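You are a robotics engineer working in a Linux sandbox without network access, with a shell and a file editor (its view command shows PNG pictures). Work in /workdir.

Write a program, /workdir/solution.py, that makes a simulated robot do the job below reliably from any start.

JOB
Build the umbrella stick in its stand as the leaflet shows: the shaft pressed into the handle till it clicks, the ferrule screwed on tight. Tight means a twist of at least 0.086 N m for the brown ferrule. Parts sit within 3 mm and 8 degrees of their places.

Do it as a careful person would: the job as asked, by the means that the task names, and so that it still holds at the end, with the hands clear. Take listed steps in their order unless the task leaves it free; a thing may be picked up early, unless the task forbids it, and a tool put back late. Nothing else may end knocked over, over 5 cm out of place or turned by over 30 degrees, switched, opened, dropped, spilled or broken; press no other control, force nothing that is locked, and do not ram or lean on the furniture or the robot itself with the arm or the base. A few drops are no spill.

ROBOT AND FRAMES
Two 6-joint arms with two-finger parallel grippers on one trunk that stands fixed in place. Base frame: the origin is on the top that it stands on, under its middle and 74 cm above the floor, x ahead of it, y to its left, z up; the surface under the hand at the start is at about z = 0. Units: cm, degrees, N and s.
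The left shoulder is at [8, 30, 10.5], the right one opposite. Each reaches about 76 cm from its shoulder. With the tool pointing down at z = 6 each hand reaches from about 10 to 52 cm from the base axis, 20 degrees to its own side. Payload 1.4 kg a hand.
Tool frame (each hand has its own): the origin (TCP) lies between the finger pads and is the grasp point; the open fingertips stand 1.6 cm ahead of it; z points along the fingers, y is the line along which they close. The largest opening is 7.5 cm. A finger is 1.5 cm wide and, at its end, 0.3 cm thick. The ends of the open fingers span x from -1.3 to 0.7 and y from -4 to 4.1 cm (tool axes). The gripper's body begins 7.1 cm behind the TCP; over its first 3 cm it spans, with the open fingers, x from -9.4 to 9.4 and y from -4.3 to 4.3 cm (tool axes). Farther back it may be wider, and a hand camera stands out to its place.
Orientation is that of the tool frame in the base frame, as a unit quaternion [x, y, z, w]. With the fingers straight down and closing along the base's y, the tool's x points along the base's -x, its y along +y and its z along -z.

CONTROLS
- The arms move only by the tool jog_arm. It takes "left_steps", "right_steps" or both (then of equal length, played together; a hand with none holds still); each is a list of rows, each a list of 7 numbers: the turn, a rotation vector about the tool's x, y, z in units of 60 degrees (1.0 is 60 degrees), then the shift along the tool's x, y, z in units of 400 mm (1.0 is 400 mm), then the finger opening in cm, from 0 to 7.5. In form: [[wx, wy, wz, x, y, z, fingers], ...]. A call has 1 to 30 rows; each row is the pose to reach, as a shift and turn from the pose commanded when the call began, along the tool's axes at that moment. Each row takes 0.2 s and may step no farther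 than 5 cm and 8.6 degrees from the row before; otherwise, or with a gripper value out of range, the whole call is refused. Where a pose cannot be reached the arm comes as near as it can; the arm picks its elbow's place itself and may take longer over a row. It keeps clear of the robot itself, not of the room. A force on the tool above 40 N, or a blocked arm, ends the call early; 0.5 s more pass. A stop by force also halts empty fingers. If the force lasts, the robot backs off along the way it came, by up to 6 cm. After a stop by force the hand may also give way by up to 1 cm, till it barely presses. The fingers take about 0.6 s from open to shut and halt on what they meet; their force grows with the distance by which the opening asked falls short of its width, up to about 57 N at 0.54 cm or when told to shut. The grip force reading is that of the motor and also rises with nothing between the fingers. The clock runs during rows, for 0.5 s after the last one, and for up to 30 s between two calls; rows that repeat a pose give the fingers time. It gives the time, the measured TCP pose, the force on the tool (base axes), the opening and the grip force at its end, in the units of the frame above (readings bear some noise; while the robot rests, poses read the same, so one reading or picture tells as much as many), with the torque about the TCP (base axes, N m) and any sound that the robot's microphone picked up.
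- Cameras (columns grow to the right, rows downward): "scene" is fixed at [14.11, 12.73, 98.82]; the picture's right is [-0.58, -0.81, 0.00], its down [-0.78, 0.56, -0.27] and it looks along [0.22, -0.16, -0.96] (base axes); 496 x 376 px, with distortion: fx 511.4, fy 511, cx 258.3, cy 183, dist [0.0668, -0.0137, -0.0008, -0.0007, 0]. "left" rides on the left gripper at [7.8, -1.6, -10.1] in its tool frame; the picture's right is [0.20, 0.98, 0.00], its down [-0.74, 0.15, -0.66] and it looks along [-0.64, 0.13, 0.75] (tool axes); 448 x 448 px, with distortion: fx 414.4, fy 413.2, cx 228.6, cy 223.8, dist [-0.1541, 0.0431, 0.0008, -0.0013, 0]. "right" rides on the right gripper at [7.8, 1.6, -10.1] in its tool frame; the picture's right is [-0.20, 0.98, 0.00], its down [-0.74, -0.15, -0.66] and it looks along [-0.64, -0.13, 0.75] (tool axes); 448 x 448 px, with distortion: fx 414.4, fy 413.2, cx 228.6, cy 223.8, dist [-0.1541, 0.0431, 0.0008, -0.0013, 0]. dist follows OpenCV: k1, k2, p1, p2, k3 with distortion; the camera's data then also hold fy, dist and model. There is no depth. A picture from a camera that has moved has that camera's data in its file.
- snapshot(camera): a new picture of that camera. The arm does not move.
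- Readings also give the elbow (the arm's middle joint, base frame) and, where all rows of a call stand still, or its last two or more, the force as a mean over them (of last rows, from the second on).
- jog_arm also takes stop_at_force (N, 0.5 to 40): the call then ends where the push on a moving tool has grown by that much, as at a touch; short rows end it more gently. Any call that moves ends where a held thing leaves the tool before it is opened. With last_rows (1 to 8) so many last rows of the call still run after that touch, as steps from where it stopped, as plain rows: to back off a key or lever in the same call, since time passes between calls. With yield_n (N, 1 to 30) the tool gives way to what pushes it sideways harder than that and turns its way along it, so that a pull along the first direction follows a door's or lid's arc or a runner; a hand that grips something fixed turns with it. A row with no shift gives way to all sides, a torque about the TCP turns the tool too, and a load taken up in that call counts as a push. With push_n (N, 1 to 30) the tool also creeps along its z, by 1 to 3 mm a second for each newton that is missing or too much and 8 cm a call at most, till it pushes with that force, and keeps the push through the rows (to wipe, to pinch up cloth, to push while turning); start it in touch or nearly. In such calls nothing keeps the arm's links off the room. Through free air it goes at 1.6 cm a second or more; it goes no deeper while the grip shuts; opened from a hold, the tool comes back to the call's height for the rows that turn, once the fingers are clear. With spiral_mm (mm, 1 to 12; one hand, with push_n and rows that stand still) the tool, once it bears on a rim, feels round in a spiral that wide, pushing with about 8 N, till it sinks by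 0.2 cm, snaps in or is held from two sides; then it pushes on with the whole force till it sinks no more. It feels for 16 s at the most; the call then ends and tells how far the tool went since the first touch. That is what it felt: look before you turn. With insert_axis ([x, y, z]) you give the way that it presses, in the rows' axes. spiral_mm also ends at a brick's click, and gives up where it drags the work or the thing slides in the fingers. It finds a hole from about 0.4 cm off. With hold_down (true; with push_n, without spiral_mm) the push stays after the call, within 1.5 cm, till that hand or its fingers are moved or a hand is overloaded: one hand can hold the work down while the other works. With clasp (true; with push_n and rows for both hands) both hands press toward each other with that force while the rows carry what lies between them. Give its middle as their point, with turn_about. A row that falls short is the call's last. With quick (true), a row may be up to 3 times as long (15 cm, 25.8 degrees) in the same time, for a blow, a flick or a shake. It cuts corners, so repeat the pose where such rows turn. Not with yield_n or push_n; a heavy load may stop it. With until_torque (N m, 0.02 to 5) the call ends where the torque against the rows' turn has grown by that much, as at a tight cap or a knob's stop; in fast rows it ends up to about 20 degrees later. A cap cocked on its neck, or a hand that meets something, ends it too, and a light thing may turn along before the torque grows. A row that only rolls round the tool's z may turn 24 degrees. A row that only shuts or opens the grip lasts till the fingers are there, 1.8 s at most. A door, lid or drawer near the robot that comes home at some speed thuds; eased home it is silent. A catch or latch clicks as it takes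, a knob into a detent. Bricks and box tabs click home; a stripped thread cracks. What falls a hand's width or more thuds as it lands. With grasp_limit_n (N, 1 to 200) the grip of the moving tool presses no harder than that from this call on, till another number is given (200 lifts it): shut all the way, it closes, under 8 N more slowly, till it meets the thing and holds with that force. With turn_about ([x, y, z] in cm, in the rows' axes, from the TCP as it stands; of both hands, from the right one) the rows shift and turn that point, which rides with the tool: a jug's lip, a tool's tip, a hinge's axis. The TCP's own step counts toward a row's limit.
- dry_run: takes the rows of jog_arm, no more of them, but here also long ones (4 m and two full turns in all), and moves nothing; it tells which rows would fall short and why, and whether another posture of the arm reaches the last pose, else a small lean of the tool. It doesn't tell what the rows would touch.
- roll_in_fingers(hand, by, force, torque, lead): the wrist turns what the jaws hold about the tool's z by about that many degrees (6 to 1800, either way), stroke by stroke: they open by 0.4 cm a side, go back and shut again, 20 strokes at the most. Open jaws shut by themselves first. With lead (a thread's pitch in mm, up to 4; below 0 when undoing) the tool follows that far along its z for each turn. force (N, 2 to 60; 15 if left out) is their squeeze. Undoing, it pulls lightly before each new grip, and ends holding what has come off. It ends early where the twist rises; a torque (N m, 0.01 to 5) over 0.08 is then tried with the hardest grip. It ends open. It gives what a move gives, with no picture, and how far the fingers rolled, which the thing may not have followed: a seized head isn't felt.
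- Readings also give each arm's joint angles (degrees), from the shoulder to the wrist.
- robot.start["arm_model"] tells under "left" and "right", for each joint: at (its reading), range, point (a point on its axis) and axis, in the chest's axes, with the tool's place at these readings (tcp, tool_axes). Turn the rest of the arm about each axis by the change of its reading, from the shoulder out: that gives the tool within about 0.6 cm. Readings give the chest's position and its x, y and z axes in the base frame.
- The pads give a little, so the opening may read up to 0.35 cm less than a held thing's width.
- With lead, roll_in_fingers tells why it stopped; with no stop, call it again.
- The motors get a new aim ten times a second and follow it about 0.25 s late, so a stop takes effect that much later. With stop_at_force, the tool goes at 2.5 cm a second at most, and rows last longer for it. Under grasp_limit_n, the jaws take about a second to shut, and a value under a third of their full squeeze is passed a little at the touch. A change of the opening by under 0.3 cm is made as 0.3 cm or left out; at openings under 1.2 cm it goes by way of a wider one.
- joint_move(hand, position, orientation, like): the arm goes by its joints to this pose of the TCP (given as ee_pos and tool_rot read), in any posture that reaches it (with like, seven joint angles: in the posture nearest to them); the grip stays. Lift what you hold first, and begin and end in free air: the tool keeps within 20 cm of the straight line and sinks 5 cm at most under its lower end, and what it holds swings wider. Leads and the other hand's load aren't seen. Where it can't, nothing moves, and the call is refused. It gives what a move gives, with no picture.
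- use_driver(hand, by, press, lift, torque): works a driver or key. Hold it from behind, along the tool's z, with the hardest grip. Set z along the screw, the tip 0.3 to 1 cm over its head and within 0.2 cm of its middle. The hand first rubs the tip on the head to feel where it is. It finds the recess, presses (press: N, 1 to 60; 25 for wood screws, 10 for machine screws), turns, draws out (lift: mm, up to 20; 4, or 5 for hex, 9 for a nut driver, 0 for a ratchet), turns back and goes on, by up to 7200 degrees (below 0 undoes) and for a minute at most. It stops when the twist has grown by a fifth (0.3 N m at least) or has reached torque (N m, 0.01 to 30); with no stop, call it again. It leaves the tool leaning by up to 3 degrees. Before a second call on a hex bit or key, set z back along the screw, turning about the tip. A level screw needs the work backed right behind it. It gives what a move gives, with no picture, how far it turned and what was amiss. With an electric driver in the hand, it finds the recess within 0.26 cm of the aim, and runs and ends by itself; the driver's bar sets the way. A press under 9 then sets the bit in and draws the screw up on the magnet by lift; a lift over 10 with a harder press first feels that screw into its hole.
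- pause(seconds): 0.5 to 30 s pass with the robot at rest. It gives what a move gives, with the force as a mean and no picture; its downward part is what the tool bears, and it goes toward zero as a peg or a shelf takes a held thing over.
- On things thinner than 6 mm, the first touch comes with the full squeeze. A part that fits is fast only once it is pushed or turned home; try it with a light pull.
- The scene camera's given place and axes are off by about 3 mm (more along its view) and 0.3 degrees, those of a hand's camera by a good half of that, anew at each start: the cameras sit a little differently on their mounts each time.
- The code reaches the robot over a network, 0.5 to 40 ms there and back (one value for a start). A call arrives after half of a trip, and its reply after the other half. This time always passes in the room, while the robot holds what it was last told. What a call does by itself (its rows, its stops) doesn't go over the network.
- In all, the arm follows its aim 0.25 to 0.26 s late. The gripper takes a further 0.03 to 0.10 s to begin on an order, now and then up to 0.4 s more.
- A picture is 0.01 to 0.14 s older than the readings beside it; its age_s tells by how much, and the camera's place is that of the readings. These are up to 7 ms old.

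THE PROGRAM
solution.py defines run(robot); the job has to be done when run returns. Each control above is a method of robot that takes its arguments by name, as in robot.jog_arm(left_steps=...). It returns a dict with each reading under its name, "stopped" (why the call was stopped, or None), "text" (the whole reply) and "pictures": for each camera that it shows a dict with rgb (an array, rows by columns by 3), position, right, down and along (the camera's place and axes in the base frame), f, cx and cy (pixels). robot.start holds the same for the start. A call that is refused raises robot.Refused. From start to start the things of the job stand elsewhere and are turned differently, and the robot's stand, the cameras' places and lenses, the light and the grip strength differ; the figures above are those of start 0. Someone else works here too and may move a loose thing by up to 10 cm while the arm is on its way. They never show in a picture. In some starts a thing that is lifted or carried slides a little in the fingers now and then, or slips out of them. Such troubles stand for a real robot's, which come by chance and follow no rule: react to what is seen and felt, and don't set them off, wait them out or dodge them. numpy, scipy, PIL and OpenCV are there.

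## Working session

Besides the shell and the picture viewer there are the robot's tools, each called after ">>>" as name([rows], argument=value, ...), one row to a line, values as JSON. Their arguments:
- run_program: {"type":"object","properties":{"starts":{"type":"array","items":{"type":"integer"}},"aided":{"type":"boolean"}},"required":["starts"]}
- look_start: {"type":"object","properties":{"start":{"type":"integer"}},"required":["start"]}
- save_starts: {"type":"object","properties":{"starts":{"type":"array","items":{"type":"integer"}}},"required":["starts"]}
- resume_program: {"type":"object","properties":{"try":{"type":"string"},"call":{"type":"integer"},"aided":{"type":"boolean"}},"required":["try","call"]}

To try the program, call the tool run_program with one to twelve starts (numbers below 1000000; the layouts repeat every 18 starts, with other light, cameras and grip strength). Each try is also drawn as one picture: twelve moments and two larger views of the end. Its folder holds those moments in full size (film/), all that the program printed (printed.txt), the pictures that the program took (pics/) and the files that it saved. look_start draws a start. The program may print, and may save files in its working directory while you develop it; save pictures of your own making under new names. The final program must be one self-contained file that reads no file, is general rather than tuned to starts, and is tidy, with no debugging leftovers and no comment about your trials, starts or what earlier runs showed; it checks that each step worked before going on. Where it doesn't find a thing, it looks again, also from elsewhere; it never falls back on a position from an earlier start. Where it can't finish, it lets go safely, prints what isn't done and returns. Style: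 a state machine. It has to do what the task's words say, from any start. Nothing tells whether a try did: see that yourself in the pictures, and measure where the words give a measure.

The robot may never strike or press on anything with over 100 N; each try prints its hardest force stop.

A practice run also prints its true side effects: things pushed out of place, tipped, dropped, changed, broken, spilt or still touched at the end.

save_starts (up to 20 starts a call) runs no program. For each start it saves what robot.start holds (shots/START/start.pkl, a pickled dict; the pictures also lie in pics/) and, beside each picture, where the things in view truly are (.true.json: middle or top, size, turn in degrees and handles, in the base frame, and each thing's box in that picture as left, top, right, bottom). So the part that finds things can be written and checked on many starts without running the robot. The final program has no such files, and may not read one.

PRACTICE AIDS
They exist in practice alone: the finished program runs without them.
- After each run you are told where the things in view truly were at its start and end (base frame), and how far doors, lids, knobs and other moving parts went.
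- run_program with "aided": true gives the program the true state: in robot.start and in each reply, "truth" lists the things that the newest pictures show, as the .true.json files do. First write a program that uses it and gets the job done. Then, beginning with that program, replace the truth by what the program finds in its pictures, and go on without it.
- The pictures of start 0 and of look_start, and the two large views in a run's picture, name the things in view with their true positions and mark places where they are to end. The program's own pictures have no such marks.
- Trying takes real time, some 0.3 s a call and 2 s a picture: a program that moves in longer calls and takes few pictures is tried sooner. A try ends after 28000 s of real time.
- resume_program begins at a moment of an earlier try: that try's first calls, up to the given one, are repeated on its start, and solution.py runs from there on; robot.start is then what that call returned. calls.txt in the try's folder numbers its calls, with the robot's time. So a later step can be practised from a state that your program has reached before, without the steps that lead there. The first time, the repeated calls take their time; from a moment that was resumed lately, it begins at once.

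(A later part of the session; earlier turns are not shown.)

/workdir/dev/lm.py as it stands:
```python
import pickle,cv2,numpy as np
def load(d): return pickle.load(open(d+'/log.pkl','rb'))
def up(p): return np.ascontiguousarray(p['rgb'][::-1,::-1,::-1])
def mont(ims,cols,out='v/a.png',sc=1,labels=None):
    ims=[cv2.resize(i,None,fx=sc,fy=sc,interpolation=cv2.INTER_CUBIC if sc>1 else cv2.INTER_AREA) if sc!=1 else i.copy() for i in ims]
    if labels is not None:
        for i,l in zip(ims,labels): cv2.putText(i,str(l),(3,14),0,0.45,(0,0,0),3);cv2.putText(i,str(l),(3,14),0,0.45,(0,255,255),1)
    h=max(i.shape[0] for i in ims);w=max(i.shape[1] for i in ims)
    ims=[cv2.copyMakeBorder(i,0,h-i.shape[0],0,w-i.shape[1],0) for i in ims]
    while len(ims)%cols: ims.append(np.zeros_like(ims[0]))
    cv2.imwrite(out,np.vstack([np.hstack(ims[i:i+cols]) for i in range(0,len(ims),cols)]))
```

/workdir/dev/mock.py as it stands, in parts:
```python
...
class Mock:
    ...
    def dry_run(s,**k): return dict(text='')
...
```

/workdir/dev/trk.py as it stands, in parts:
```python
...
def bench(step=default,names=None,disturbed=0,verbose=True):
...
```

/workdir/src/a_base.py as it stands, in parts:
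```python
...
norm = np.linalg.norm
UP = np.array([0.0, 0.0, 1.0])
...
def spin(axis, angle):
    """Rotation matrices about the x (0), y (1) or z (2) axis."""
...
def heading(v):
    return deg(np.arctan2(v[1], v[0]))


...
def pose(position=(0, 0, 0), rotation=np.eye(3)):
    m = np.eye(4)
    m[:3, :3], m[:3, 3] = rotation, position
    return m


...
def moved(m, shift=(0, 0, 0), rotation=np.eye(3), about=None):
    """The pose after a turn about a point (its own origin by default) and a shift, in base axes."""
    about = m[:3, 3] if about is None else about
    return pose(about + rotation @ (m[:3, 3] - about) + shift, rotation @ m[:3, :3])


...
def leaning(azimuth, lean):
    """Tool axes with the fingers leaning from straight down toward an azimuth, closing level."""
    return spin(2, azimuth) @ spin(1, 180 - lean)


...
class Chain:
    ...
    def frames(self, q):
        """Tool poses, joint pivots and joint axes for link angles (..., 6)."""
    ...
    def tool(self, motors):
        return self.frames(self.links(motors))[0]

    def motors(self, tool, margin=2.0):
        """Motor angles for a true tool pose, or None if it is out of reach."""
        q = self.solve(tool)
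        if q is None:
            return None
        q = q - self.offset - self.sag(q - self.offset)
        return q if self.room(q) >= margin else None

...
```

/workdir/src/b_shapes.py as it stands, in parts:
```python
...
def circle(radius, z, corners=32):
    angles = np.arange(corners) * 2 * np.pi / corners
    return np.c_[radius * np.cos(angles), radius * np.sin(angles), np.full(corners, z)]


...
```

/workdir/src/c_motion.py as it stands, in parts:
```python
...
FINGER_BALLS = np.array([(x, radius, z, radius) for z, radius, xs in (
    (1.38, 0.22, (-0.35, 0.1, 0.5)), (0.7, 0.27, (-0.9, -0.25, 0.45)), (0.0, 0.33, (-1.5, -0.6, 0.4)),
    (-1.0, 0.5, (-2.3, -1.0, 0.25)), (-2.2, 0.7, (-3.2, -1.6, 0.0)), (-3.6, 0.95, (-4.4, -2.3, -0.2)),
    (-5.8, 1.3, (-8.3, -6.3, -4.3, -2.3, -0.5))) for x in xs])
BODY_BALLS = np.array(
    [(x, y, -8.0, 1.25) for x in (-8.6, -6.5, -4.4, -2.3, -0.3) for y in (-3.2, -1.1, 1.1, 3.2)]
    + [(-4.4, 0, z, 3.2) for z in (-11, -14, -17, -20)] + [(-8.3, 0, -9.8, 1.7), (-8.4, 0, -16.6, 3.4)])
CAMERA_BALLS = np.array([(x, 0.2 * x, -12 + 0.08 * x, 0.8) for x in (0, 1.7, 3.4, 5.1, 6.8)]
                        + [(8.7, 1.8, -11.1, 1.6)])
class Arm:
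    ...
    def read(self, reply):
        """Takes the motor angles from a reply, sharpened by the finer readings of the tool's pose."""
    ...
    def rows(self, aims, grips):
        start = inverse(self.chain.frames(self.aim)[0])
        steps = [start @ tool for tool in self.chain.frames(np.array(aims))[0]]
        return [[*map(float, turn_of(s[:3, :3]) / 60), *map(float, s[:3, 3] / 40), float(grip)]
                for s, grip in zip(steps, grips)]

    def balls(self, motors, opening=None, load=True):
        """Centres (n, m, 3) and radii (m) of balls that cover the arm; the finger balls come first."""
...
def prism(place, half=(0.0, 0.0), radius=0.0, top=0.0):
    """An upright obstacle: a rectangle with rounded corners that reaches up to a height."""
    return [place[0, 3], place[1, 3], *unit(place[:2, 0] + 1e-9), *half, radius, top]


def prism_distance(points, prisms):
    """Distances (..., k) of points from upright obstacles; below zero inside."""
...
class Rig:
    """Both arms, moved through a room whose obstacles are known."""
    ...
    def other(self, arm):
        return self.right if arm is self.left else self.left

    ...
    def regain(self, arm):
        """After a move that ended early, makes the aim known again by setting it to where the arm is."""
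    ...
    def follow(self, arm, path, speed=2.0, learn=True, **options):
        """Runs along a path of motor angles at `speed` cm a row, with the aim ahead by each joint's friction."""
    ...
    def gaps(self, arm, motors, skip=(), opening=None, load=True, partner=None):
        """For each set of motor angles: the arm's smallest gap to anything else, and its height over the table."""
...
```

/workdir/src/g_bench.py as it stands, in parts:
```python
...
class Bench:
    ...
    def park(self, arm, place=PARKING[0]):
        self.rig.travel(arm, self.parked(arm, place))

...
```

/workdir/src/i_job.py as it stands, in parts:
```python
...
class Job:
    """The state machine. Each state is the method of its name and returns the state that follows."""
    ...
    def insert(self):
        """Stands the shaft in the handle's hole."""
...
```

View /workdir/v/a.png

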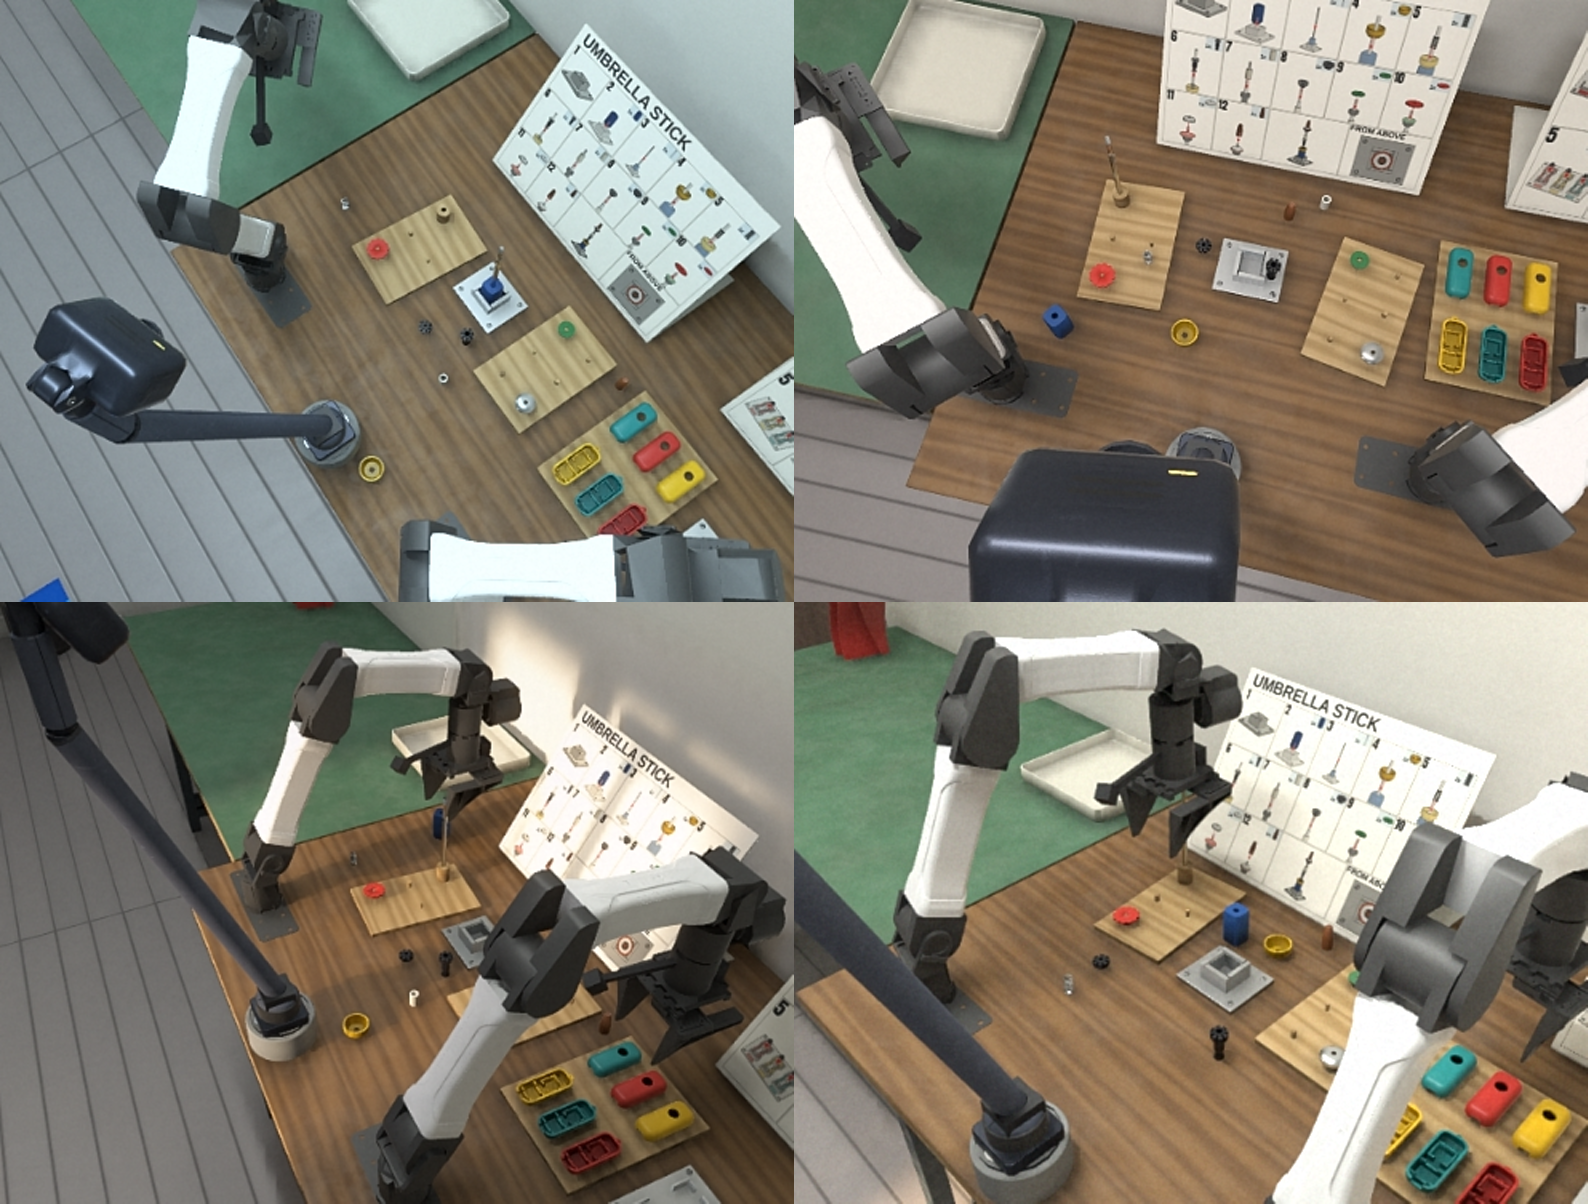

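```bash
cd /workdir && cat > dev/x_probe.py <<'EOF'

def run(robot):
    job = Job(robot); rig, bench = job.rig, job.bench
    for arm in rig.arms:
        x, y, z = arm.tool[:3, 3]
        path = [arm.chain.motors(pose([x, y, h], leaning(0, np.interp(h, [13, 16, 25], [0, 14, 40]))), -3) for h in np.linspace(z + 1, 25, 12)]
        rig.follow(arm, [q for q in path if q is not None], 1.5); rig.regain(arm)
    for arm in rig.arms: bench.park(arm)
    arm = rig.left
    for goal in ([27.05, -42.3, 130.26, 83.57, 88.9, 0.23], [73.93, -30.37, 128.8, 82.93, 88.91, -1.05], [40, 0, 100, 60, 90, 0]):
        aims = np.linspace(arm.aim, goal, 31)[1:]
        t0 = time.time(); r = robot.dry_run(left_steps=arm.rows(aims, [7.5] * 30))
        print(time.time() - t0, list(r), r["text"])
    print(robot.start["text"][:1500])
    print({k: v for k, v in robot.start.items() if k not in ("pictures", "text", "truth")})
EOF
python dev/build.py extra dev/x_probe.py
```

```text
(no output)
```

>>> run_program(starts=[0], aided=true)

```text
start 0: the program ran to its end; ended at 16 s after 9 calls; force stops 0; side effects: none; picture: runs/023_start0/film.png
truly, at the start (base frame, cm): square blue handle middle [47.9, 10.1, 2.8], turned -24.0 degrees; yellow tip cup middle [28.5, 8.6, 0.9], turned -40.0 degrees; buffer spring middle [49.4, 28.4, 1.3], turned -7.0 degrees; slim runner middle [18.6, 1.3, 2.2], turned -62.0 degrees; white stop sleeve middle [11.2, -12.3, 1.1], turned -56.0 degrees; top notch middle [37.5, 19.2, 1.6], turned 34.0 degrees; green felt washer middle [45.3, -7.0, 2.1], turned -83.0 degrees; red rosette middle [26.0, 23.5, 2.1], turned -92.0 degrees; silver top cap middle [33.2, -14.6, 2.3], turned -83.0 degrees; short shaft middle [39.0, 23.0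, 9.7], turned -92.0 degrees; brown ferrule middle [42.9, 7.5, 1.9], turned 154.0 degrees; red upper shell middle [40.8, -31.0, 1.8], turned -90.0 degrees; teal upper shell middle [40.8, -25.5, 1.8], turned -90.0 degrees; yellow upper shell middle [40.8, -36.5, 1.8], turned -90.0 degrees; shell board middle [35.0, -31.0, 0.5], turned -90.0 degrees; teal lower shell middle [29.6, -31.0, 1.7], turned -90.0 degrees
truly, at the end (base frame, cm): square blue handle middle [47.9, 10.1, 2.8], turned -24.0 degrees; yellow tip cup middle [28.5, 8.6, 0.9], turned -40.0 degrees; buffer spring middle [49.4, 28.4, 1.3], turned -7.0 degrees; slim runner middle [18.6, 1.3, 2.2], turned -62.0 degrees; white stop sleeve middle [11.2, -12.3, 1.1], turned -56.0 degrees; top notch middle [37.5, 19.2, 1.6], turned 34.0 degrees; green felt washer middle [45.3, -7.0, 2.1], turned -83.0 degrees; red rosette middle [26.0, 23.5, 2.1], turned -92.0 degrees; silver top cap middle [33.2, -14.6, 2.3], turned -83.0 degrees; short shaft middle [39.0, 23.0, 9.7], turned -92.0 degrees; brown ferrule middle [42.9, 7.5, 1.9], turned 154.0 degrees; red lower shell middle [29.6, -36.5, 1.7], turned -90.0 degrees; teal lower shell middle [29.6, -31.0, 1.7], turned -90.0 degrees; yellow upper shell middle [40.8, -36.5, 1.8], turned -90.0 degrees; shell board middle [35.0, -31.0, 0.5], turned -90.0 degrees; yellow lower shell middle [29.6, -25.5, 1.7], turned -90.0 degrees
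9.81, -29.53, 12.21]
right_tool_rot: [0.003, 1.0, 0.005, -0.01]
right_force: [0.0, -0.1, -0.4]
right_torque: [0.02, 0.0, -0.04]
right_grip_width: 7.5
right_grip_force: 0.0
right_joint angles: [0.4, 25.9, 0.0, 73.6, 81.7, 89.4, 0.8]
right_elbow: [19.51, -29.91, 34.29]
chest position: [-0.0, 0.01, 10.48]
chest axes: [[1.0, 0.0, 0.0], [0.0, 1.0, 0.0], [0.0, 0.0, 1.0]]
{'stopped': None, 't': 0.0, 'left_ee_pos': [39.65, 29.6, 11.31], 'left_tool_rot': [-0.005, 1.0, -0.006, -0.01], 'left_force': [-0.4, 1.0, -0.2], 'left_torque': [-0.03, -0.01, 0.03], 'left_grip_width': 7.5, 'left_grip_force': 0.0, 'left_joint angles': [0.2, 25.3, 0.0, 76.4, 79.3, 89.2, 0.8], 'left_elbow': [19.29, 29.9, 34.39], 'right_ee_pos': [39.81, -29.53, 12.21], 'right_tool_rot': [0.003, 1.0, 0.005, -0.01], 'right_force': [0.0, -0.1, -0.4], 'right_torque': [0.02, 0.0, -0.04], 'right_grip_width': 7.5, 'right_grip_force': 0.0, 'right_joint angles': [0.4, 25.9, 0.0, 73.6, 81.7, 89.4, 0.8], 'right_elbow': [19.51, -29.91, 34.29], 'chest position': [-0.0, 0.01, 10.48], 'chest axes': [[1.0, 0.0, 0.0], [0.0, 1.0, 0.0], [0.0, 0.0, 1.0]], 'arm_model': {'left': {'at': [0.21, 25.32, 0.0, 76.43, 79.29, 89.24, 0.79], 'range': [[-148.0, 173.0], [-88.0, 118.0], [0.0, 0.0], [2.0, 175.0], [-88.0, 88.0], [2.0, 178.0], [-118.0, 118.0]], 'point': [[6.0, 30.0, -4.09], [8.0, 29.99, 0.0], [8.0, 29.99, 0.0], [19.29, 29.95, 23.87], [44.5, 29.86, 24.75], [48.31, 29.84, 17.28], [44.3, 29.81, 13.83]], 'axis': [[0.0, 0.0, -1.0], [0.0037, 1.0, 0.0], [0.0, 0.0, 0.0], [0.0037, 1.0, 0.0], [0.0037, 1.0, 0.0], [0.9998, -0.0037, -0.0182], [0.0182, 0.0132, 0.9997]], 'slides': [False, False, False, False, False, False, False], 'tcp': [39.66, 29.6, 0.81], 'tool_axes': [[-0.9998, -0.01, 0.0183], [-0.0103, 0.9999, -0.013], [-0.0182, -0.0132, -0.9997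]]}, 'right': {'at': [0.41, 25.9, 0.0, 73.56, 81.66, 89.42, 0.81], 'range': [[-148.0, 173.0], [-88.0, 118.0], [0.0, 0.0], [2.0, 175.0], [-88.0, 88.0], [2.0, 178.0], [-118.0, 118.0]], 'point': [[6.0, -30.0, -4.09], [8.0, -29.98, 0.0], [8.0, -29.98, 0.0], [19.53, -29.9, 23.75], [44.68, -29.72, 25.65], [48.49, -29.69, 18.17], [44.47, -29.69, 14.72]], 'axis': [[0.0, 0.0, 1.0], [-0.0072, 1.0, 0.0], [0.0, 0.0, 0.0], [-0.0072, 1.0, 0.0], [-0.0072, 1.0, 0.0], [-0.9998, -0.0072, 0.0195], [-0.0196, 0.01, -0.9998]], 'slides': [False, False, False, False, False, False, False], 'tcp': [39.81, -29.52, 1.71], 'tool_axes': [[-0.9998, 0.0069, 0.0196], [0.0071, 0.9999, 0.0099], [-0.0196, 0.01, -0.9998]]}}}
```

```bash
cd /workdir && head -c 3000 runs/023_start0/printed.txt | head -12 | cut -c1-1100
```

```text
0.7087218761444092 ['stopped', 'text', 'left hand would fall short', 'truth', 'pictures'] left hand would fall short: row 30 (row 30: the arm would meet the robot's body; short by 0.3 cm and 1.0 degrees; no clear posture reaches the last pose from here; it does with the tool turned by [7.0, 13.0, 0.0] degrees about the base axes)
0.1759045124053955 ['stopped', 'text', 'every row is in reach', 'truth', 'pictures'] every row is in reach
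0.15934157371520996 ['stopped', 'text', 'every row is in reach', 'truth', 'pictures'] every row is in reach
t: 0.0
left_ee_pos: [39.65, 29.6, 11.31]
left_tool_rot: [-0.005, 1.0, -0.006, -0.01]
left_force: [-0.4, 1.0, -0.2]
left_torque: [-0.03, -0.01, 0.03]
left_grip_width: 7.5
left_grip_force: 0.0
left_joint angles: [0.2, 25.3, 0.0, 76.4, 79.3, 89.2, 0.8]
left_elbow: [19.29, 29.9, 34.39]
```

```bash
cd /workdir && cat > dev/x_probe.py <<'EOF'

def run(robot):
    import re
    job = Job(robot); rig, bench = job.rig, job.bench
    for arm in rig.arms:
        x, y, z = arm.tool[:3, 3]
        path = [arm.chain.motors(pose([x, y, h], leaning(0, np.interp(h, [13, 16, 25], [0, 14, 40]))), -3) for h in np.linspace(z + 1, 25, 12)]
        rig.follow(arm, [q for q in path if q is not None], 1.5); rig.regain(arm)
    for arm in rig.arms: bench.park(arm)
    R = np.random.default_rng(int(abs(robot.start["left_ee_pos"][2]) * 1000)); out = []; t0 = time.time()
    def rand(arm, p):
        return arm.chain.motors(pose(p, spin(2, heading(p - arm.chain.base)) @ leaning(0, R.uniform(-30, 62)) @ spin(0, R.normal() * 18) @ spin(2, R.uniform(-115, 115) * R.choice([0.15, 1]))), 1.0)
    while len(out) < 2400 and time.time() - t0 < 520:
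        arm = rig.arms[len(out) % 2]; other = rig.other(arm); kind = len(out) // 2 % 3
        centre = [arm.chain.base, np.zeros(3), other.chain.base][kind] * [1, 1, 0]
        for _ in range(3000):
            way = spin(2, R.uniform(-110, 110) if kind < 2 else -arm.chain.side * R.uniform(0, 100))[:, 0]
            p = centre + way * R.uniform(3, 18) + UP * (R.uniform(1, 26) if kind == 0 else 1 + 25 * R.random() ** 2)
            goal = rand(arm, p)
            if goal is None: continue
            g = rig.gaps(arm, goal)[0][0]
            if not -5 < g < 0.5: continue
            pre = arm.chain.motors(moved(arm.chain.tool(goal), (way + R.normal(size=3) * 0.3) * R.uniform(5, 9)), 1.0)
            if pre is None or abs(pre - goal).max() > 40: continue
            lead = np.linspace(arm.aim, pre, 13)[1:]
            if rig.gaps(arm, lead)[0].min() > 2.0: break
        aims = np.vstack([lead, np.linspace(pre, goal, 19)[1:]]); opening = float(R.choice([7.5, 3.0]))
        try: text = robot.dry_run(left_steps=arm.rows(aims, [opening] * 30))["text"] if arm.hand == "left" else robot.dry_run(right_steps=arm.rows(aims, [opening] * 30))["text"]
        except robot.Refused as e: text = "refused " + str(e)
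        out.append((arm.hand, kind, aims, opening, other.aim.copy(), text))
    pickle.dump((robot.start, out), open("probe.pkl", "wb")); print(len(out))
EOF
python dev/build.py extra dev/x_probe.py
```

```text
(no output)
```

>>> run_program(starts=[0,1], aided=true)

```text
start 0: the program ran to its end; ended at 70 s after 1826 calls; force stops 0; side effects: none; picture: runs/024_start0/film.png
truly, at the start (base frame, cm): square blue handle middle [47.9, 10.1, 2.8], turned -24.0 degrees; yellow tip cup middle [28.5, 8.6, 0.9], turned -40.0 degrees; buffer spring middle [49.4, 28.4, 1.3], turned -7.0 degrees; slim runner middle [18.6, 1.3, 2.2], turned -62.0 degrees; white stop sleeve middle [11.2, -12.3, 1.1], turned -56.0 degrees; top notch middle [37.5, 19.2, 1.6], turned 34.0 degrees; green felt washer middle [45.3, -7.0, 2.1], turned -83.0 degrees; red rosette middle [26.0, 23.5, 2.1], turned -92.0 degrees; silver top cap middle [33.2, -14.6, 2.3], turned -83.0 degrees; short shaft middle [39.0, 23.0, 9.7], turned -92.0 degrees; brown ferrule middle [42.9, 7.5, 1.9], turned 154.0 degrees; red upper shell middle [40.8, -31.0, 1.8], turned -90.0 degrees; teal upper shell middle [40.8, -25.5, 1.8], turned -90.0 degrees; yellow upper shell middle [40.8, -36.5, 1.8], turned -90.0 degrees; shell board middle [35.0, -31.0, 0.5], turned -90.0 degrees; teal lower shell middle [29.6, -31.0, 1.7], turned -90.0 degrees
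truly, at the end (base frame, cm): square blue handle middle [47.9, 10.1, 2.8], turned -24.0 degrees; yellow tip cup middle [28.5, 8.6, 0.9], turned -40.0 degrees; buffer spring middle [49.4, 28.4, 1.3], turned -7.0 degrees; slim runner middle [18.6, 1.3, 2.2], turned -62.0 degrees; white stop sleeve middle [11.2, -12.3, 1.1], turned -56.0 degrees; top notch middle [37.5, 19.2, 1.6], turned 34.0 degrees; green felt washer middle [45.3, -7.0, 2.1], turned -83.0 degrees; red rosette middle [26.0, 23.5, 2.1], turned -92.0 degrees; silver top cap middle [33.2, -14.6, 2.3], turned -83.0 degrees; short shaft middle [39.0, 23.0, 9.7], turned -92.0 degrees; brown ferrule middle [42.9, 7.5, 1.9], turned 154.0 degrees; red lower shell middle [29.6, -36.5, 1.7], turned -90.0 degrees; teal lower shell middle [29.6, -31.0, 1.7], turned -90.0 degrees; yellow lower shell middle [29.6, -25.5, 1.7], turned -90.0 degrees; shell board middle [35.0, -31.0, 0.5], turned -90.0 degrees; yellow upper shell middle [40.8, -36.5, 1.8], turned -90.0 degrees
1820

start 1: the program ran to its end; ended at 48 s after 1837 calls; force stops 0; side effects: none; picture: runs/024_start1/film.png
truly, at the start (base frame, cm): square blue handle middle [46.9, -0.4, 2.8], turned 97.0 degrees; yellow tip cup middle [49.1, 9.6, 0.9], turned -48.0 degrees; buffer spring middle [43.8, 7.6, 1.3], turned 91.0 degrees; slim runner middle [47.4, -8.3, 2.2], turned 112.0 degrees; white stop sleeve middle [25.6, -3.3, 1.1], turned 94.0 degrees; top notch middle [25.1, 1.6, 0.7], turned 119.0 degrees; green felt washer middle [37.4, -11.1, 2.1], turned -96.0 degrees; red rosette middle [22.2, 23.8, 2.1], turned -84.0 degrees; silver top cap middle [23.9, -15.7, 2.3], turned -96.0 degrees; short shaft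 middle [35.1, 25.2, 9.7], turned -84.0 degrees; brown ferrule middle [46.1, -14.0, 1.9], turned -28.0 degrees; red upper shell middle [40.8, -31.0, 1.8], turned -90.0 degrees; teal upper shell middle [40.8, -25.5, 1.8], turned -90.0 degrees; yellow upper shell middle [40.8, -36.5, 1.8], turned -90.0 degrees; shell board middle [35.0, -31.0, 0.5], turned -90.0 degrees; teal lower shell middle [29.6, -31.0, 1.7], turned -90.0 degrees
truly, at the end (base frame, cm): square blue handle middle [46.9, -0.4, 2.8], turned 97.0 degrees; yellow tip cup middle [49.1, 9.6, 0.9], turned -48.0 degrees; buffer spring middle [43.8, 7.6, 1.3], turned 91.0 degrees; slim runner middle [47.4, -8.3, 2.2], turned 112.0 degrees; white stop sleeve middle [25.6, -3.3, 1.1], turned 94.0 degrees; top notch middle [25.1, 1.6, 0.7], turned 119.0 degrees; green felt washer middle [37.4, -11.1, 2.1], turned -96.0 degrees; red rosette middle [22.2, 23.8, 2.1], turned -84.0 degrees; silver top cap middle [23.9, -15.7, 2.3], turned -96.0 degrees; short shaft middle [35.1, 25.2, 9.7], turned -84.0 degrees; brown ferrule middle [46.1, -14.0, 1.9], turned -28.0 degrees; red lower shell middle [29.6, -36.5, 1.7], turned -90.0 degrees; teal lower shell middle [29.6, -31.0, 1.7], turned -90.0 degrees; yellow upper shell middle [40.8, -36.5, 1.8], turned -90.0 degrees; shell board middle [35.0, -31.0, 0.5], turned -90.0 degrees; yellow lower shell middle [29.6, -25.5, 1.7], turned -90.0 degrees
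1831
```

```bash
cd /workdir && cat > dev/self_test.py <<'EOF'
import sys,re,collections;sys.path.insert(0,'/workdir/dev')
from env import *
def data():
    D=[]
    for f in glob.glob('/workdir/runs/024*/probe.pkl'):
        s,out=pickle.load(open(f,'rb'))
        for hand,kind,aims,op,oq,text in out:
            m=re.search(r'\(row (\d+): ([^;]*); short by (\S+) cm',text);m2=re.search(r'short: rows? (\d+)',text)
            D.append(dict(s=s,hand=hand,kind=kind,aims=aims,op=op,oq=oq,text=text,row=int(m2[1])-1 if m2 else None,why=m[2] if m else text[:40]))
    return D
if __name__=='__main__':
    D=data();print(collections.Counter((d['kind'],d['why']) for d in D).most_common(20))
    for d in D[:12]: print(d['text'][:250])
    class R: start=D[0]['s']
    rig=Rig(R);A={a.hand:a for a in rig.arms}
    for kind in range(3):
      for why in('body','other'):
        g=[rig.gaps(A[d['hand']],d['aims'][d['row']],opening=d['op'],partner=d['oq'])[0][0] for d in D if d['kind']==kind and d['row'] and why in d['why']]
        if g: print(kind,why,len(g),np.percentile(g,[0,5,25,50,75,95,100]))
EOF
python dev/self_test.py
```

```text
[((0, "the arm would meet the robot's body"), 929), ((1, 'every row is in reach'), 714), ((2, 'the arm would meet the other arm'), 410), ((1, "the arm would meet the robot's body"), 392), ((2, 'every row is in reach'), 378), ((2, "the arm would meet the robot's body"), 313), ((0, 'every row is in reach'), 276), ((2, 'joint 4 at its end (1 is at the shoulder)'), 76), ((1, 'joint 4 at its end (1 is at the shoulder)'), 49), ((1, 'joint 6 at its end (1 is at the shoulder)'), 44), ((2, "the arm can't take that pose from this posture"), 26), ((1, 'joint 4, 6 at its end (1 is at the shoulder)'), 15), ((0, 'joint 6 at its end (1 is at the shoulder)'), 10),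 ((2, 'the arm is stretched'), 6), ((2, 'joint 6 at its end (1 is at the shoulder)'), 5), ((0, 'joint 4 at its end (1 is at the shoulder)'), 4), ((2, 'joint 4, 6 at its end (1 is at the shoulder)'), 2), ((1, 'the arm would meet the other arm'), 2)]
every row is in reach
right hand would fall short: row 12, 13, 14, 15, 16, 17, 18, 19, 20, 21, 22, 23, 24, 25, 26, 27, 28, 29, 30 (row 12: the arm would meet the robot's body; short by 0.6 cm and 3.0 degrees; no clear posture reaches the last pose from here)
every row is in reach
right hand would fall short: row 11, 12, 13, 14, 15, 16, 17, 18, 19, 20, 21, 22, 23, 24, 25, 26, 27, 28, 29, 30 (row 11: joint 6 at its end (1 is at the shoulder); short by 2.0 cm and 161.0 degrees; another posture of the arm reaches the last pose)
every row is in reach
right hand would fall short: row 12, 13, 14, 15, 16, 17, 18, 19, 20, 21, 22, 23, 24, 25, 26, 27, 28, 29, 30 (row 12: the arm would meet the robot's body; short by 3.8 cm and 4.0 degrees; no clear posture reaches the last pose from here)
left hand would fall short: row 27, 28, 29, 30 (row 27: the arm would meet the robot's body; short by 0.3 cm and 0.0 degrees; no clear posture reaches the last pose from here; it does with the tool turned by [-12.0, 7.0, -6.0] degrees about the base 
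every row is in reach
left hand would fall short: row 11, 12, 13, 14, 15, 16, 17, 18, 19, 20, 21, 22, 23, 24, 25, 26, 27, 28, 29, 30 (row 11: joint 4 at its end (1 is at the shoulder); short by 3.9 cm and 194.0 degrees; another posture of the arm reaches the last pose)
every row is in reach
every row is in reach
every row is in reach
0 body 929 [-4.36 -1.72 -0.35  0.42  1.11  2.73  4.89]
1 body 392 [-4.51 -3.49 -2.17 -1.44 -0.62  0.79  3.22]
1 other 2 [2.27 2.32 2.53 2.78 3.03 3.23 3.28]
2 body 313 [-2.75 -0.98  0.32  1.14  1.96  3.18  7.32]
2 other 410 [-3.78 -2.93 -1.84 -0.28  0.88  2.36  3.36]
```

```bash
cd /workdir && cat > dev/self_fit.py <<'EOF'
exec(open('/workdir/dev/self_test.py').read().split("if __name__")[0])
D=data()
class R: start=D[0]['s']
rig=Rig(R);A={a.hand:a for a in rig.arms}
S=[]
for d in D:
    if d['row'] and d['row']>12 and 'meet' in d['why']: S.append((d,(d['aims'][d['row']]*.25+.75*d['aims'][d['row']-1]),1))
    elif 'every' in d['why']: S.append((d,d['aims'][-1],0))
C=[];P=[];Q=[];T=[]
for d,q,hit in S:
    a=A[d['hand']];o=rig.other(a);m=np.array([1,-a.chain.side,1])
    a.chain.links=lambda q:q
    c,r=a.balls(q,d['op']);C.append(c[0]*m);t,p,_=a.chain.frames(q);P.append(p*m);Q.append(o.chain.frames(d['oq'])[1]*m);T.append(t)
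C,P,Q,T=map(np.array,(C,P,Q,T));hit=np.array([s[2] for s in S],bool);kind=np.array([s[0]['kind'] for s in S]);why=np.array(['other' in s[0]['why'] for s in S]);op=np.array([s[0]['op'] for s in S])
nf=2*len(FINGER_BALLS);nb=len(BODY_BALLS);nc=len(CAMERA_BALLS)
grp=np.r_[[0]*nf,[1]*20,[2]*4,[3]*2,[4]*5,[5],[6]*4,[7]*4];GN=['finger','body','wrist','side','stalk','cam','upper','fore']
def seg(c,a,b):
    ab=(b-a)[:,None];t=np.clip(((c-a[:,None])*ab).sum(-1)/((ab**2).sum(-1)+1e-9),0,1);return norm(c-a[:,None]-t[...,None]*ab,axis=-1)
if __name__=='__main__':
    import matplotlib
EOF
python - <<'EOF'
exec(open('/workdir/dev/self_fit.py').read().split("if __name__=='__main__':\n    import mat")[0])
print(hit.sum(),(~hit).sum(),Q[0])
ims=[]
cols=[(255,0,0),(0,160,0),(0,0,255),(200,0,200),(0,200,200),(0,0,0),(120,120,120),(255,150,0)]
for k,cen in enumerate([(6,30),(0,0),(6,-30)]):
  for view in(0,1):
    im=np.full((520,520,3),255,np.uint8);sel=np.flatnonzero(hit&(kind==k))
    for i in sel:
        rr=norm(C[i,:,:2]-cen,axis=1);top=[14,100,14][k]
        g=np.hypot(rr,np.maximum(C[i,:,2]-top,0))-r;g[grp>=6]=99
        if k!=1:
            W=P if k==0 else Q;g2=seg(C[i:i+1],W[i:i+1,1],W[i:i+1,2])[0]-r;g2[grp>=6]=99;g=np.minimum(g,g2)
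        j=g.argmin();dv=C[i,j,:2]-cen;dv=dv*(1-r[j]/norm(dv))
        if k==0: dv=(spin(2,-heading(P[i,1]-P[i,0]))@np.r_[dv,0])[:2]
        x,y=(260-dv[1]*20,260-dv[0]*20) if view==0 else (norm(dv)*20,510-C[i,j,2]*13)
        cv2.circle(im,(int(x),int(y)),2,cols[grp[j]],-1)
    for u in range(0,520,100): cv2.line(im,(u+(60 if view==0 else 0),0),(u+(60 if view==0 else 0),520),(220,220,220));cv2.line(im,(0,u+60 if view==0 else 510-u*13//10),(520,u+60 if view==0 else 510-u*13//10),(220,220,220))
    ims.append(im)
cv2.imwrite('v/a.png',np.vstack([np.hstack(ims[0::2]),np.hstack(ims[1::2])]))
EOF
```

```text
1986 1368 [[  6.   -30.    10.5 ]
 [  7.5  -31.32  10.5 ]
 [ -0.27 -24.49  34.79]
 [ 15.36 -38.23  49.06]
 [ 18.12 -40.66  42.64]
 [ 18.12 -40.66  42.64]]
```

View /workdir/v/a.png

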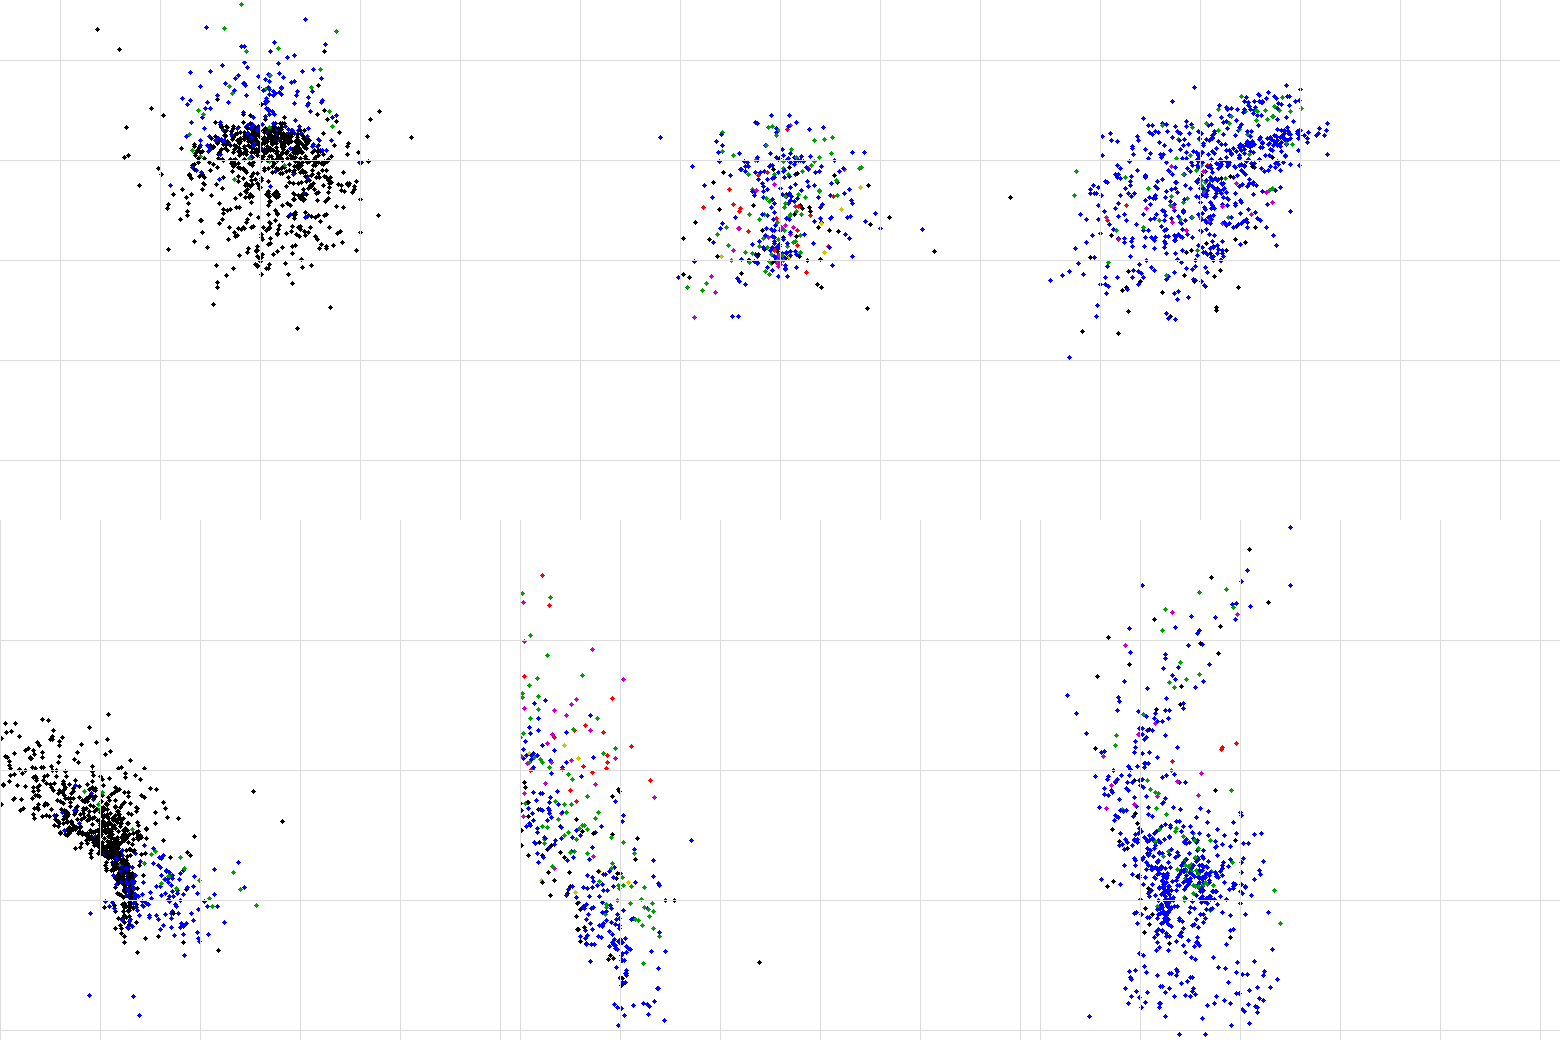

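```bash
cd /workdir && cat > dev/self_fit2.py <<'EOF'
exec(open('/workdir/dev/self_fit.py').read().split("if __name__=='__main__':\n    import mat")[0])
from scipy.optimize import least_squares
C75=np.array([(A[d['hand']].balls(q,7.5)[0][0]*[1,-A[d['hand']].chain.side,1]) for d,q,h in S])
def cyl(c,cen,Rr,top,half=(0,0)):
    return prism_distance(c,[prism(pose([*cen,0]),half,Rr,top)])[...,0]
def parts(x,C):
    R1,h1,R2,R3,R4,h4,R5,lean,pm,o2=x[:10];delta=np.r_[x[10:15],0,x[15],x[15]][grp];rr=r+delta;out=[]
    for W in(P,Q):
        cen=W[0,0,:2];own=W is P
        g=[cyl(C,cen,R1,h1)-rr,norm(C-(W[:,0]+o2*(W[:,1]-W[:,0]))[:,None],axis=-1)-R2-rr,seg(C,W[:,1],W[:,2])-R3-rr,cyl(C,cen,pm,.6+pm,(3.8,10))-rr]
        if own:
            for a in g: a[:,grp>=6]=99
        out+=g
    n=len(C);out+=[cyl(C,(0,0),R4,h4)-rr,seg(C,np.tile([0,0,5.],(n,1)),np.tile([-lean*.5,0,55],(n,1)))-R5-rr]
    return np.array(out)
def res(x,C):
    g=parts(x,C).min((0,2));return np.where(hit,g,np.minimum(g,0))
x0=np.array([6.3,12,5.5,4.5,5.5,6,3,10,.5,1,0,0,0,0,0,0.])
if __name__=='__main__':
  for name,CC in(('actual',C),('open',C75)):
    f=least_squares(lambda x:np.r_[res(x,CC),.3*(x-x0)],x0,loss='soft_l1',f_scale=.3,max_nfev=25);x=f.x;print(name,f.cost,x)
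    G_=parts(x,CC);g=G_.min((0,2));which=G_.min(2).argmin(0);ball=grp[G_.min(0).argmin(1)]
    for w in range(10):
        for b in range(8):
            m=hit&(which==w)&(ball==b)
            if m.sum()>8: print('  ',['base','shoulder','upper','plate','obase','oshoulder','oupper','oplate','foot','mast'][w],GN[b],m.sum(),np.percentile(g[m],[1,10,50,90,99]))
    print('  free',np.percentile(g[~hit],[0,1,5]))
EOF
timeout 570 python dev/self_fit2.py
```

```text
actual 291.6765997792527 [ 6.02 11.37  4.7   3.98  4.82  6.35  2.7  29.85  1.81  0.93  0.11  1.93  0.    1.09  0.    0.  ]
   base finger 24 [-1.97 -1.29  0.03  1.7   2.02]
   base cam 16 [-0.71 -0.26  0.08  0.83  1.74]
   shoulder finger 72 [-0.79 -0.29  0.08  1.73  2.86]
   shoulder body 65 [-1.75 -0.71  0.21  1.23  1.83]
   shoulder cam 287 [-0.48 -0.32 -0.02  0.25  0.53]
   upper cam 318 [-0.86 -0.67  0.08  0.52  1.67]
   plate finger 106 [-2.27 -1.53 -0.03  1.49  2.34]
   obase finger 180 [-1.78 -0.95  0.01  1.62  2.12]
   obase body 129 [-1.92 -0.79  0.22  1.16  1.94]
   obase cam 9 [-1.94 -1.66 -0.74 -0.22  0.39]
   oupper finger 53 [-0.88 -0.64 -0.24  1.52  3.5 ]
   oupper body 101 [-2.04 -1.29  0.23  1.67  3.11]
   oupper cam 18 [-0.71 -0.54  0.26  1.76  3.5 ]
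   oplate finger 198 [-2.87 -1.51 -0.09  1.32  2.46]
   foot finger 160 [-1.21 -0.59  0.08  1.7   2.36]
   foot body 55 [-2.51 -1.72 -0.04  1.32  2.27]
   foot cam 15 [-1.3  -1.02 -0.16  0.35  0.74]
   mast finger 43 [-0.83 -0.46  0.2   1.59  1.89]
   mast body 70 [-2.   -1.16  0.17  1.36  1.87]
   mast cam 26 [-1.36 -1.05 -0.19  1.    1.19]
  free [-3.11 -1.8  -0.68]
open 215.056979410782 [ 5.82 10.34  4.96  3.93  5.    4.97  3.32 36.33  1.46  0.77  0.17 -0.71  0.    0.97  0.    0.  ]
   base finger 24 [-1.42 -1.01 -0.2   0.35  0.59]
   base cam 9 [-0.53 -0.13  0.24  1.27  2.01]
   shoulder finger 140 [-0.57 -0.32  0.02  0.73  2.91]
   shoulder cam 316 [-0.52 -0.32 -0.03  0.28  0.54]
   upper cam 308 [-0.82 -0.63  0.11  0.59  1.75]
   plate finger 97 [-2.5  -1.16 -0.11  1.39  2.25]
   obase finger 229 [-1.59 -0.76  0.1   0.78  2.47]
   oshoulder finger 76 [-0.49 -0.16  0.16  0.53  1.01]
   oupper finger 142 [-0.89 -0.65 -0.16  1.58  4.04]
   oupper side 11 [-1.49 -1.11 -0.08  2.04  2.33]
   oupper cam 18 [-0.66 -0.5   0.3   1.8   3.54]
   oplate finger 225 [-2.73 -1.36 -0.    1.62  2.93]
   foot finger 180 [-0.5  -0.27  0.02  0.35  0.71]
   foot cam 10 [-0.92 -0.53  0.03  0.14  0.19]
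   mast finger 144 [-1.79 -0.84  0.1   0.73  1.15]
   mast side 11 [-0.4   0.03  0.47  1.77  2.26]
   mast cam 32 [-2.22 -1.51 -0.18  0.45  0.73]
  free [-2.83 -1.55 -0.38]
```

```bash
cd /workdir && python - <<'EOF'
exec(open('/workdir/dev/self_fit2.py').read().split("if __name__=='__main__':\n  for")[0])
x=np.array([5.82,10.34,4.96,3.93,5.,4.97,3.32,36.33,1.46,0.77,0.17,-0.71,0,0.97,0,0])
G_=parts(x,C75);g=G_.min((0,2));which=G_.min(2).argmin(0);bi=G_.min(0).argmin(1)
# free-space carving: all hand balls of the last free pose
ims=[]
def carve(cen,levels,mirror):
    X,Y=np.meshgrid(np.arange(12,-8,-.1),np.arange(14,-14,-.1),indexing='ij');out=[]
    for z in levels:
        im=np.full(X.shape+(3,),255,np.uint8)
        for c0 in cen:
            d=C75[:,grp<6]-[*c0,z];rr=np.broadcast_to(r[grp<6],d.shape[:2]);m=(abs(d[...,2])<rr)&(norm(d[...,:2],axis=-1)<20)
            for p,q in zip(d[m],rr[m]):
                for s in (1,-1) if mirror else (1,):
                    cv2.circle(im,(int((14-s*p[1])*160),int((12-p[0])*160)),int(np.sqrt(q*q-p[2]**2)*160),(90,90,90),-1,cv2.LINE_8,4)
        for u in range(-10,11,5): cv2.line(im,((14-u)*10,0),((14-u)*10,200),(0,0,255));cv2.line(im,(0,(12-u)*10),(280,(12-u)*10),(0,0,255))
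        cv2.putText(im,'z%g'%z,(2,195),0,.5,(255,0,0),1);out.append(im)
    return out
ims=carve([(6,30),(6,-30)],(1,2,3,4,5,6,7,8,10,12),True)+carve([(0,0)],(2,4,6,8,10,12,15,18,22,26),True)
cv2.imwrite('v/a.png',np.vstack([np.hstack(ims[i:i+5]) for i in range(0,20,5)]))
EOF
```

```text
(no output)
```

View /workdir/v/a.png

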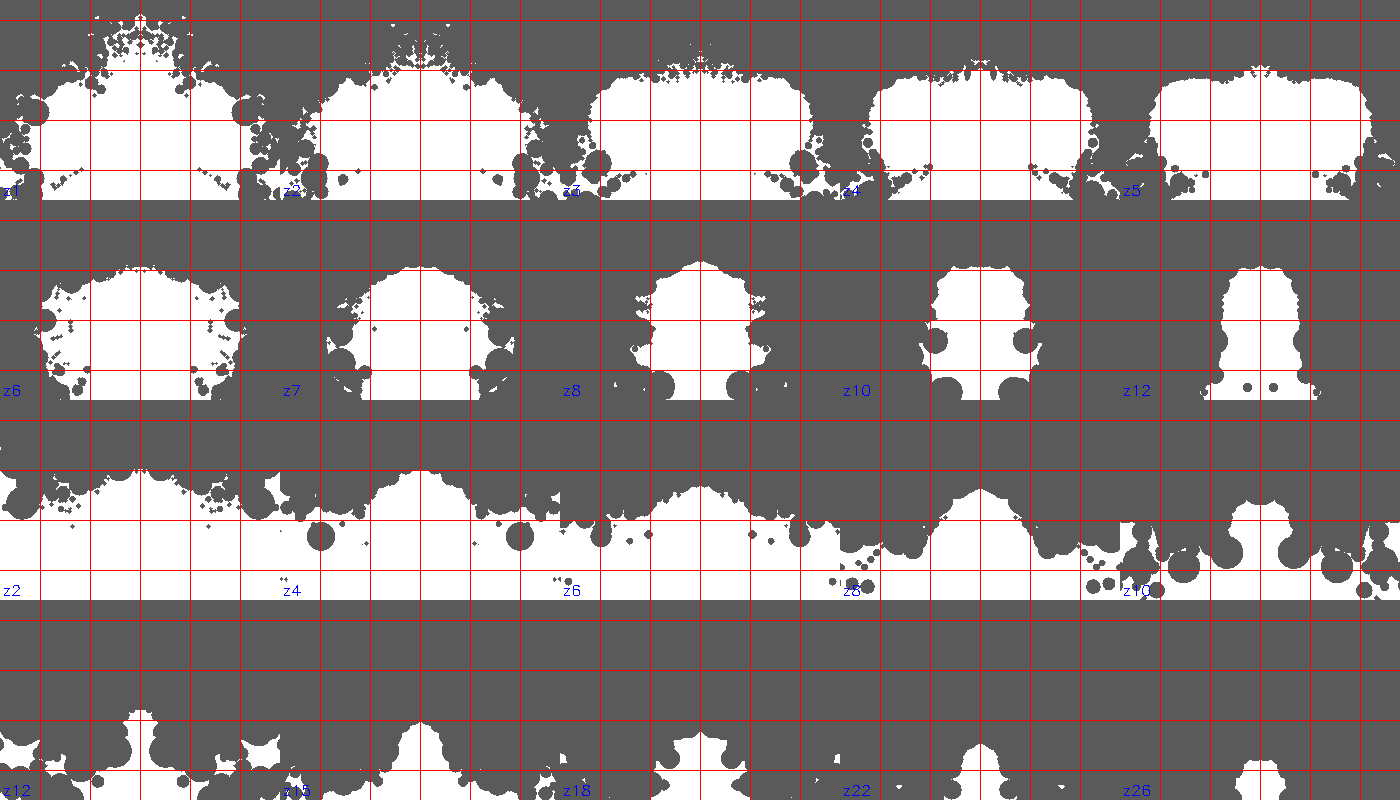

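```bash
cd /workdir && sed -e 's/    R = np.random.default_rng/    for arm in rig.arms: rig.set_grip(arm, 3.0); rig.set_grip(arm, 3.0)\n    R = np.random.default_rng/' -e 's/len(out) < 2400/len(out) < 700/' -e 's/R.choice(\[7.5, 3.0\])/3.0/' dev/x_probe.py > dev/x_probe2.py && python dev/build.py extra dev/x_probe2.py
```

```text
(no output)
```

>>> run_program(starts=[0], aided=true)

```text
start 0: the program ran to its end; ended at 41 s after 710 calls; force stops 0; side effects: none; picture: runs/025_start0/film.png
truly, at the start (base frame, cm): square blue handle middle [47.9, 10.1, 2.8], turned -24.0 degrees; yellow tip cup middle [28.5, 8.6, 0.9], turned -40.0 degrees; buffer spring middle [49.4, 28.4, 1.3], turned -7.0 degrees; slim runner middle [18.6, 1.3, 2.2], turned -62.0 degrees; white stop sleeve middle [11.2, -12.3, 1.1], turned -56.0 degrees; top notch middle [37.5, 19.2, 1.6], turned 34.0 degrees; green felt washer middle [45.3, -7.0, 2.1], turned -83.0 degrees; red rosette middle [26.0, 23.5, 2.1], turned -92.0 degrees; silver top cap middle [33.2, -14.6, 2.3], turned -83.0 degrees; short shaft middle [39.0, 23.0, 9.7], turned -92.0 degrees; brown ferrule middle [42.9, 7.5, 1.9], turned 154.0 degrees; red upper shell middle [40.8, -31.0, 1.8], turned -90.0 degrees; teal upper shell middle [40.8, -25.5, 1.8], turned -90.0 degrees; yellow upper shell middle [40.8, -36.5, 1.8], turned -90.0 degrees; shell board middle [35.0, -31.0, 0.5], turned -90.0 degrees; teal lower shell middle [29.6, -31.0, 1.7], turned -90.0 degrees
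truly, at the end (base frame, cm): square blue handle middle [47.9, 10.1, 2.8], turned -24.0 degrees; yellow tip cup middle [28.5, 8.6, 0.9], turned -40.0 degrees; buffer spring middle [49.4, 28.4, 1.3], turned -7.0 degrees; slim runner middle [18.6, 1.3, 2.2], turned -62.0 degrees; white stop sleeve middle [11.2, -12.3, 1.1], turned -56.0 degrees; top notch middle [37.5, 19.2, 1.6], turned 34.0 degrees; green felt washer middle [45.3, -7.0, 2.1], turned -83.0 degrees; red rosette middle [26.0, 23.5, 2.1], turned -92.0 degrees; silver top cap middle [33.2, -14.6, 2.3], turned -83.0 degrees; short shaft middle [39.0, 23.0, 9.7], turned -92.0 degrees; brown ferrule middle [42.9, 7.5, 1.9], turned 154.0 degrees; red lower shell middle [29.6, -36.5, 1.7], turned -90.0 degrees; teal lower shell middle [29.6, -31.0, 1.7], turned -90.0 degrees; yellow upper shell middle [40.8, -36.5, 1.8], turned -90.0 degrees; yellow lower shell middle [29.6, -25.5, 1.7], turned -90.0 degrees; shell board middle [35.0, -31.0, 0.5], turned -90.0 degrees
700
```

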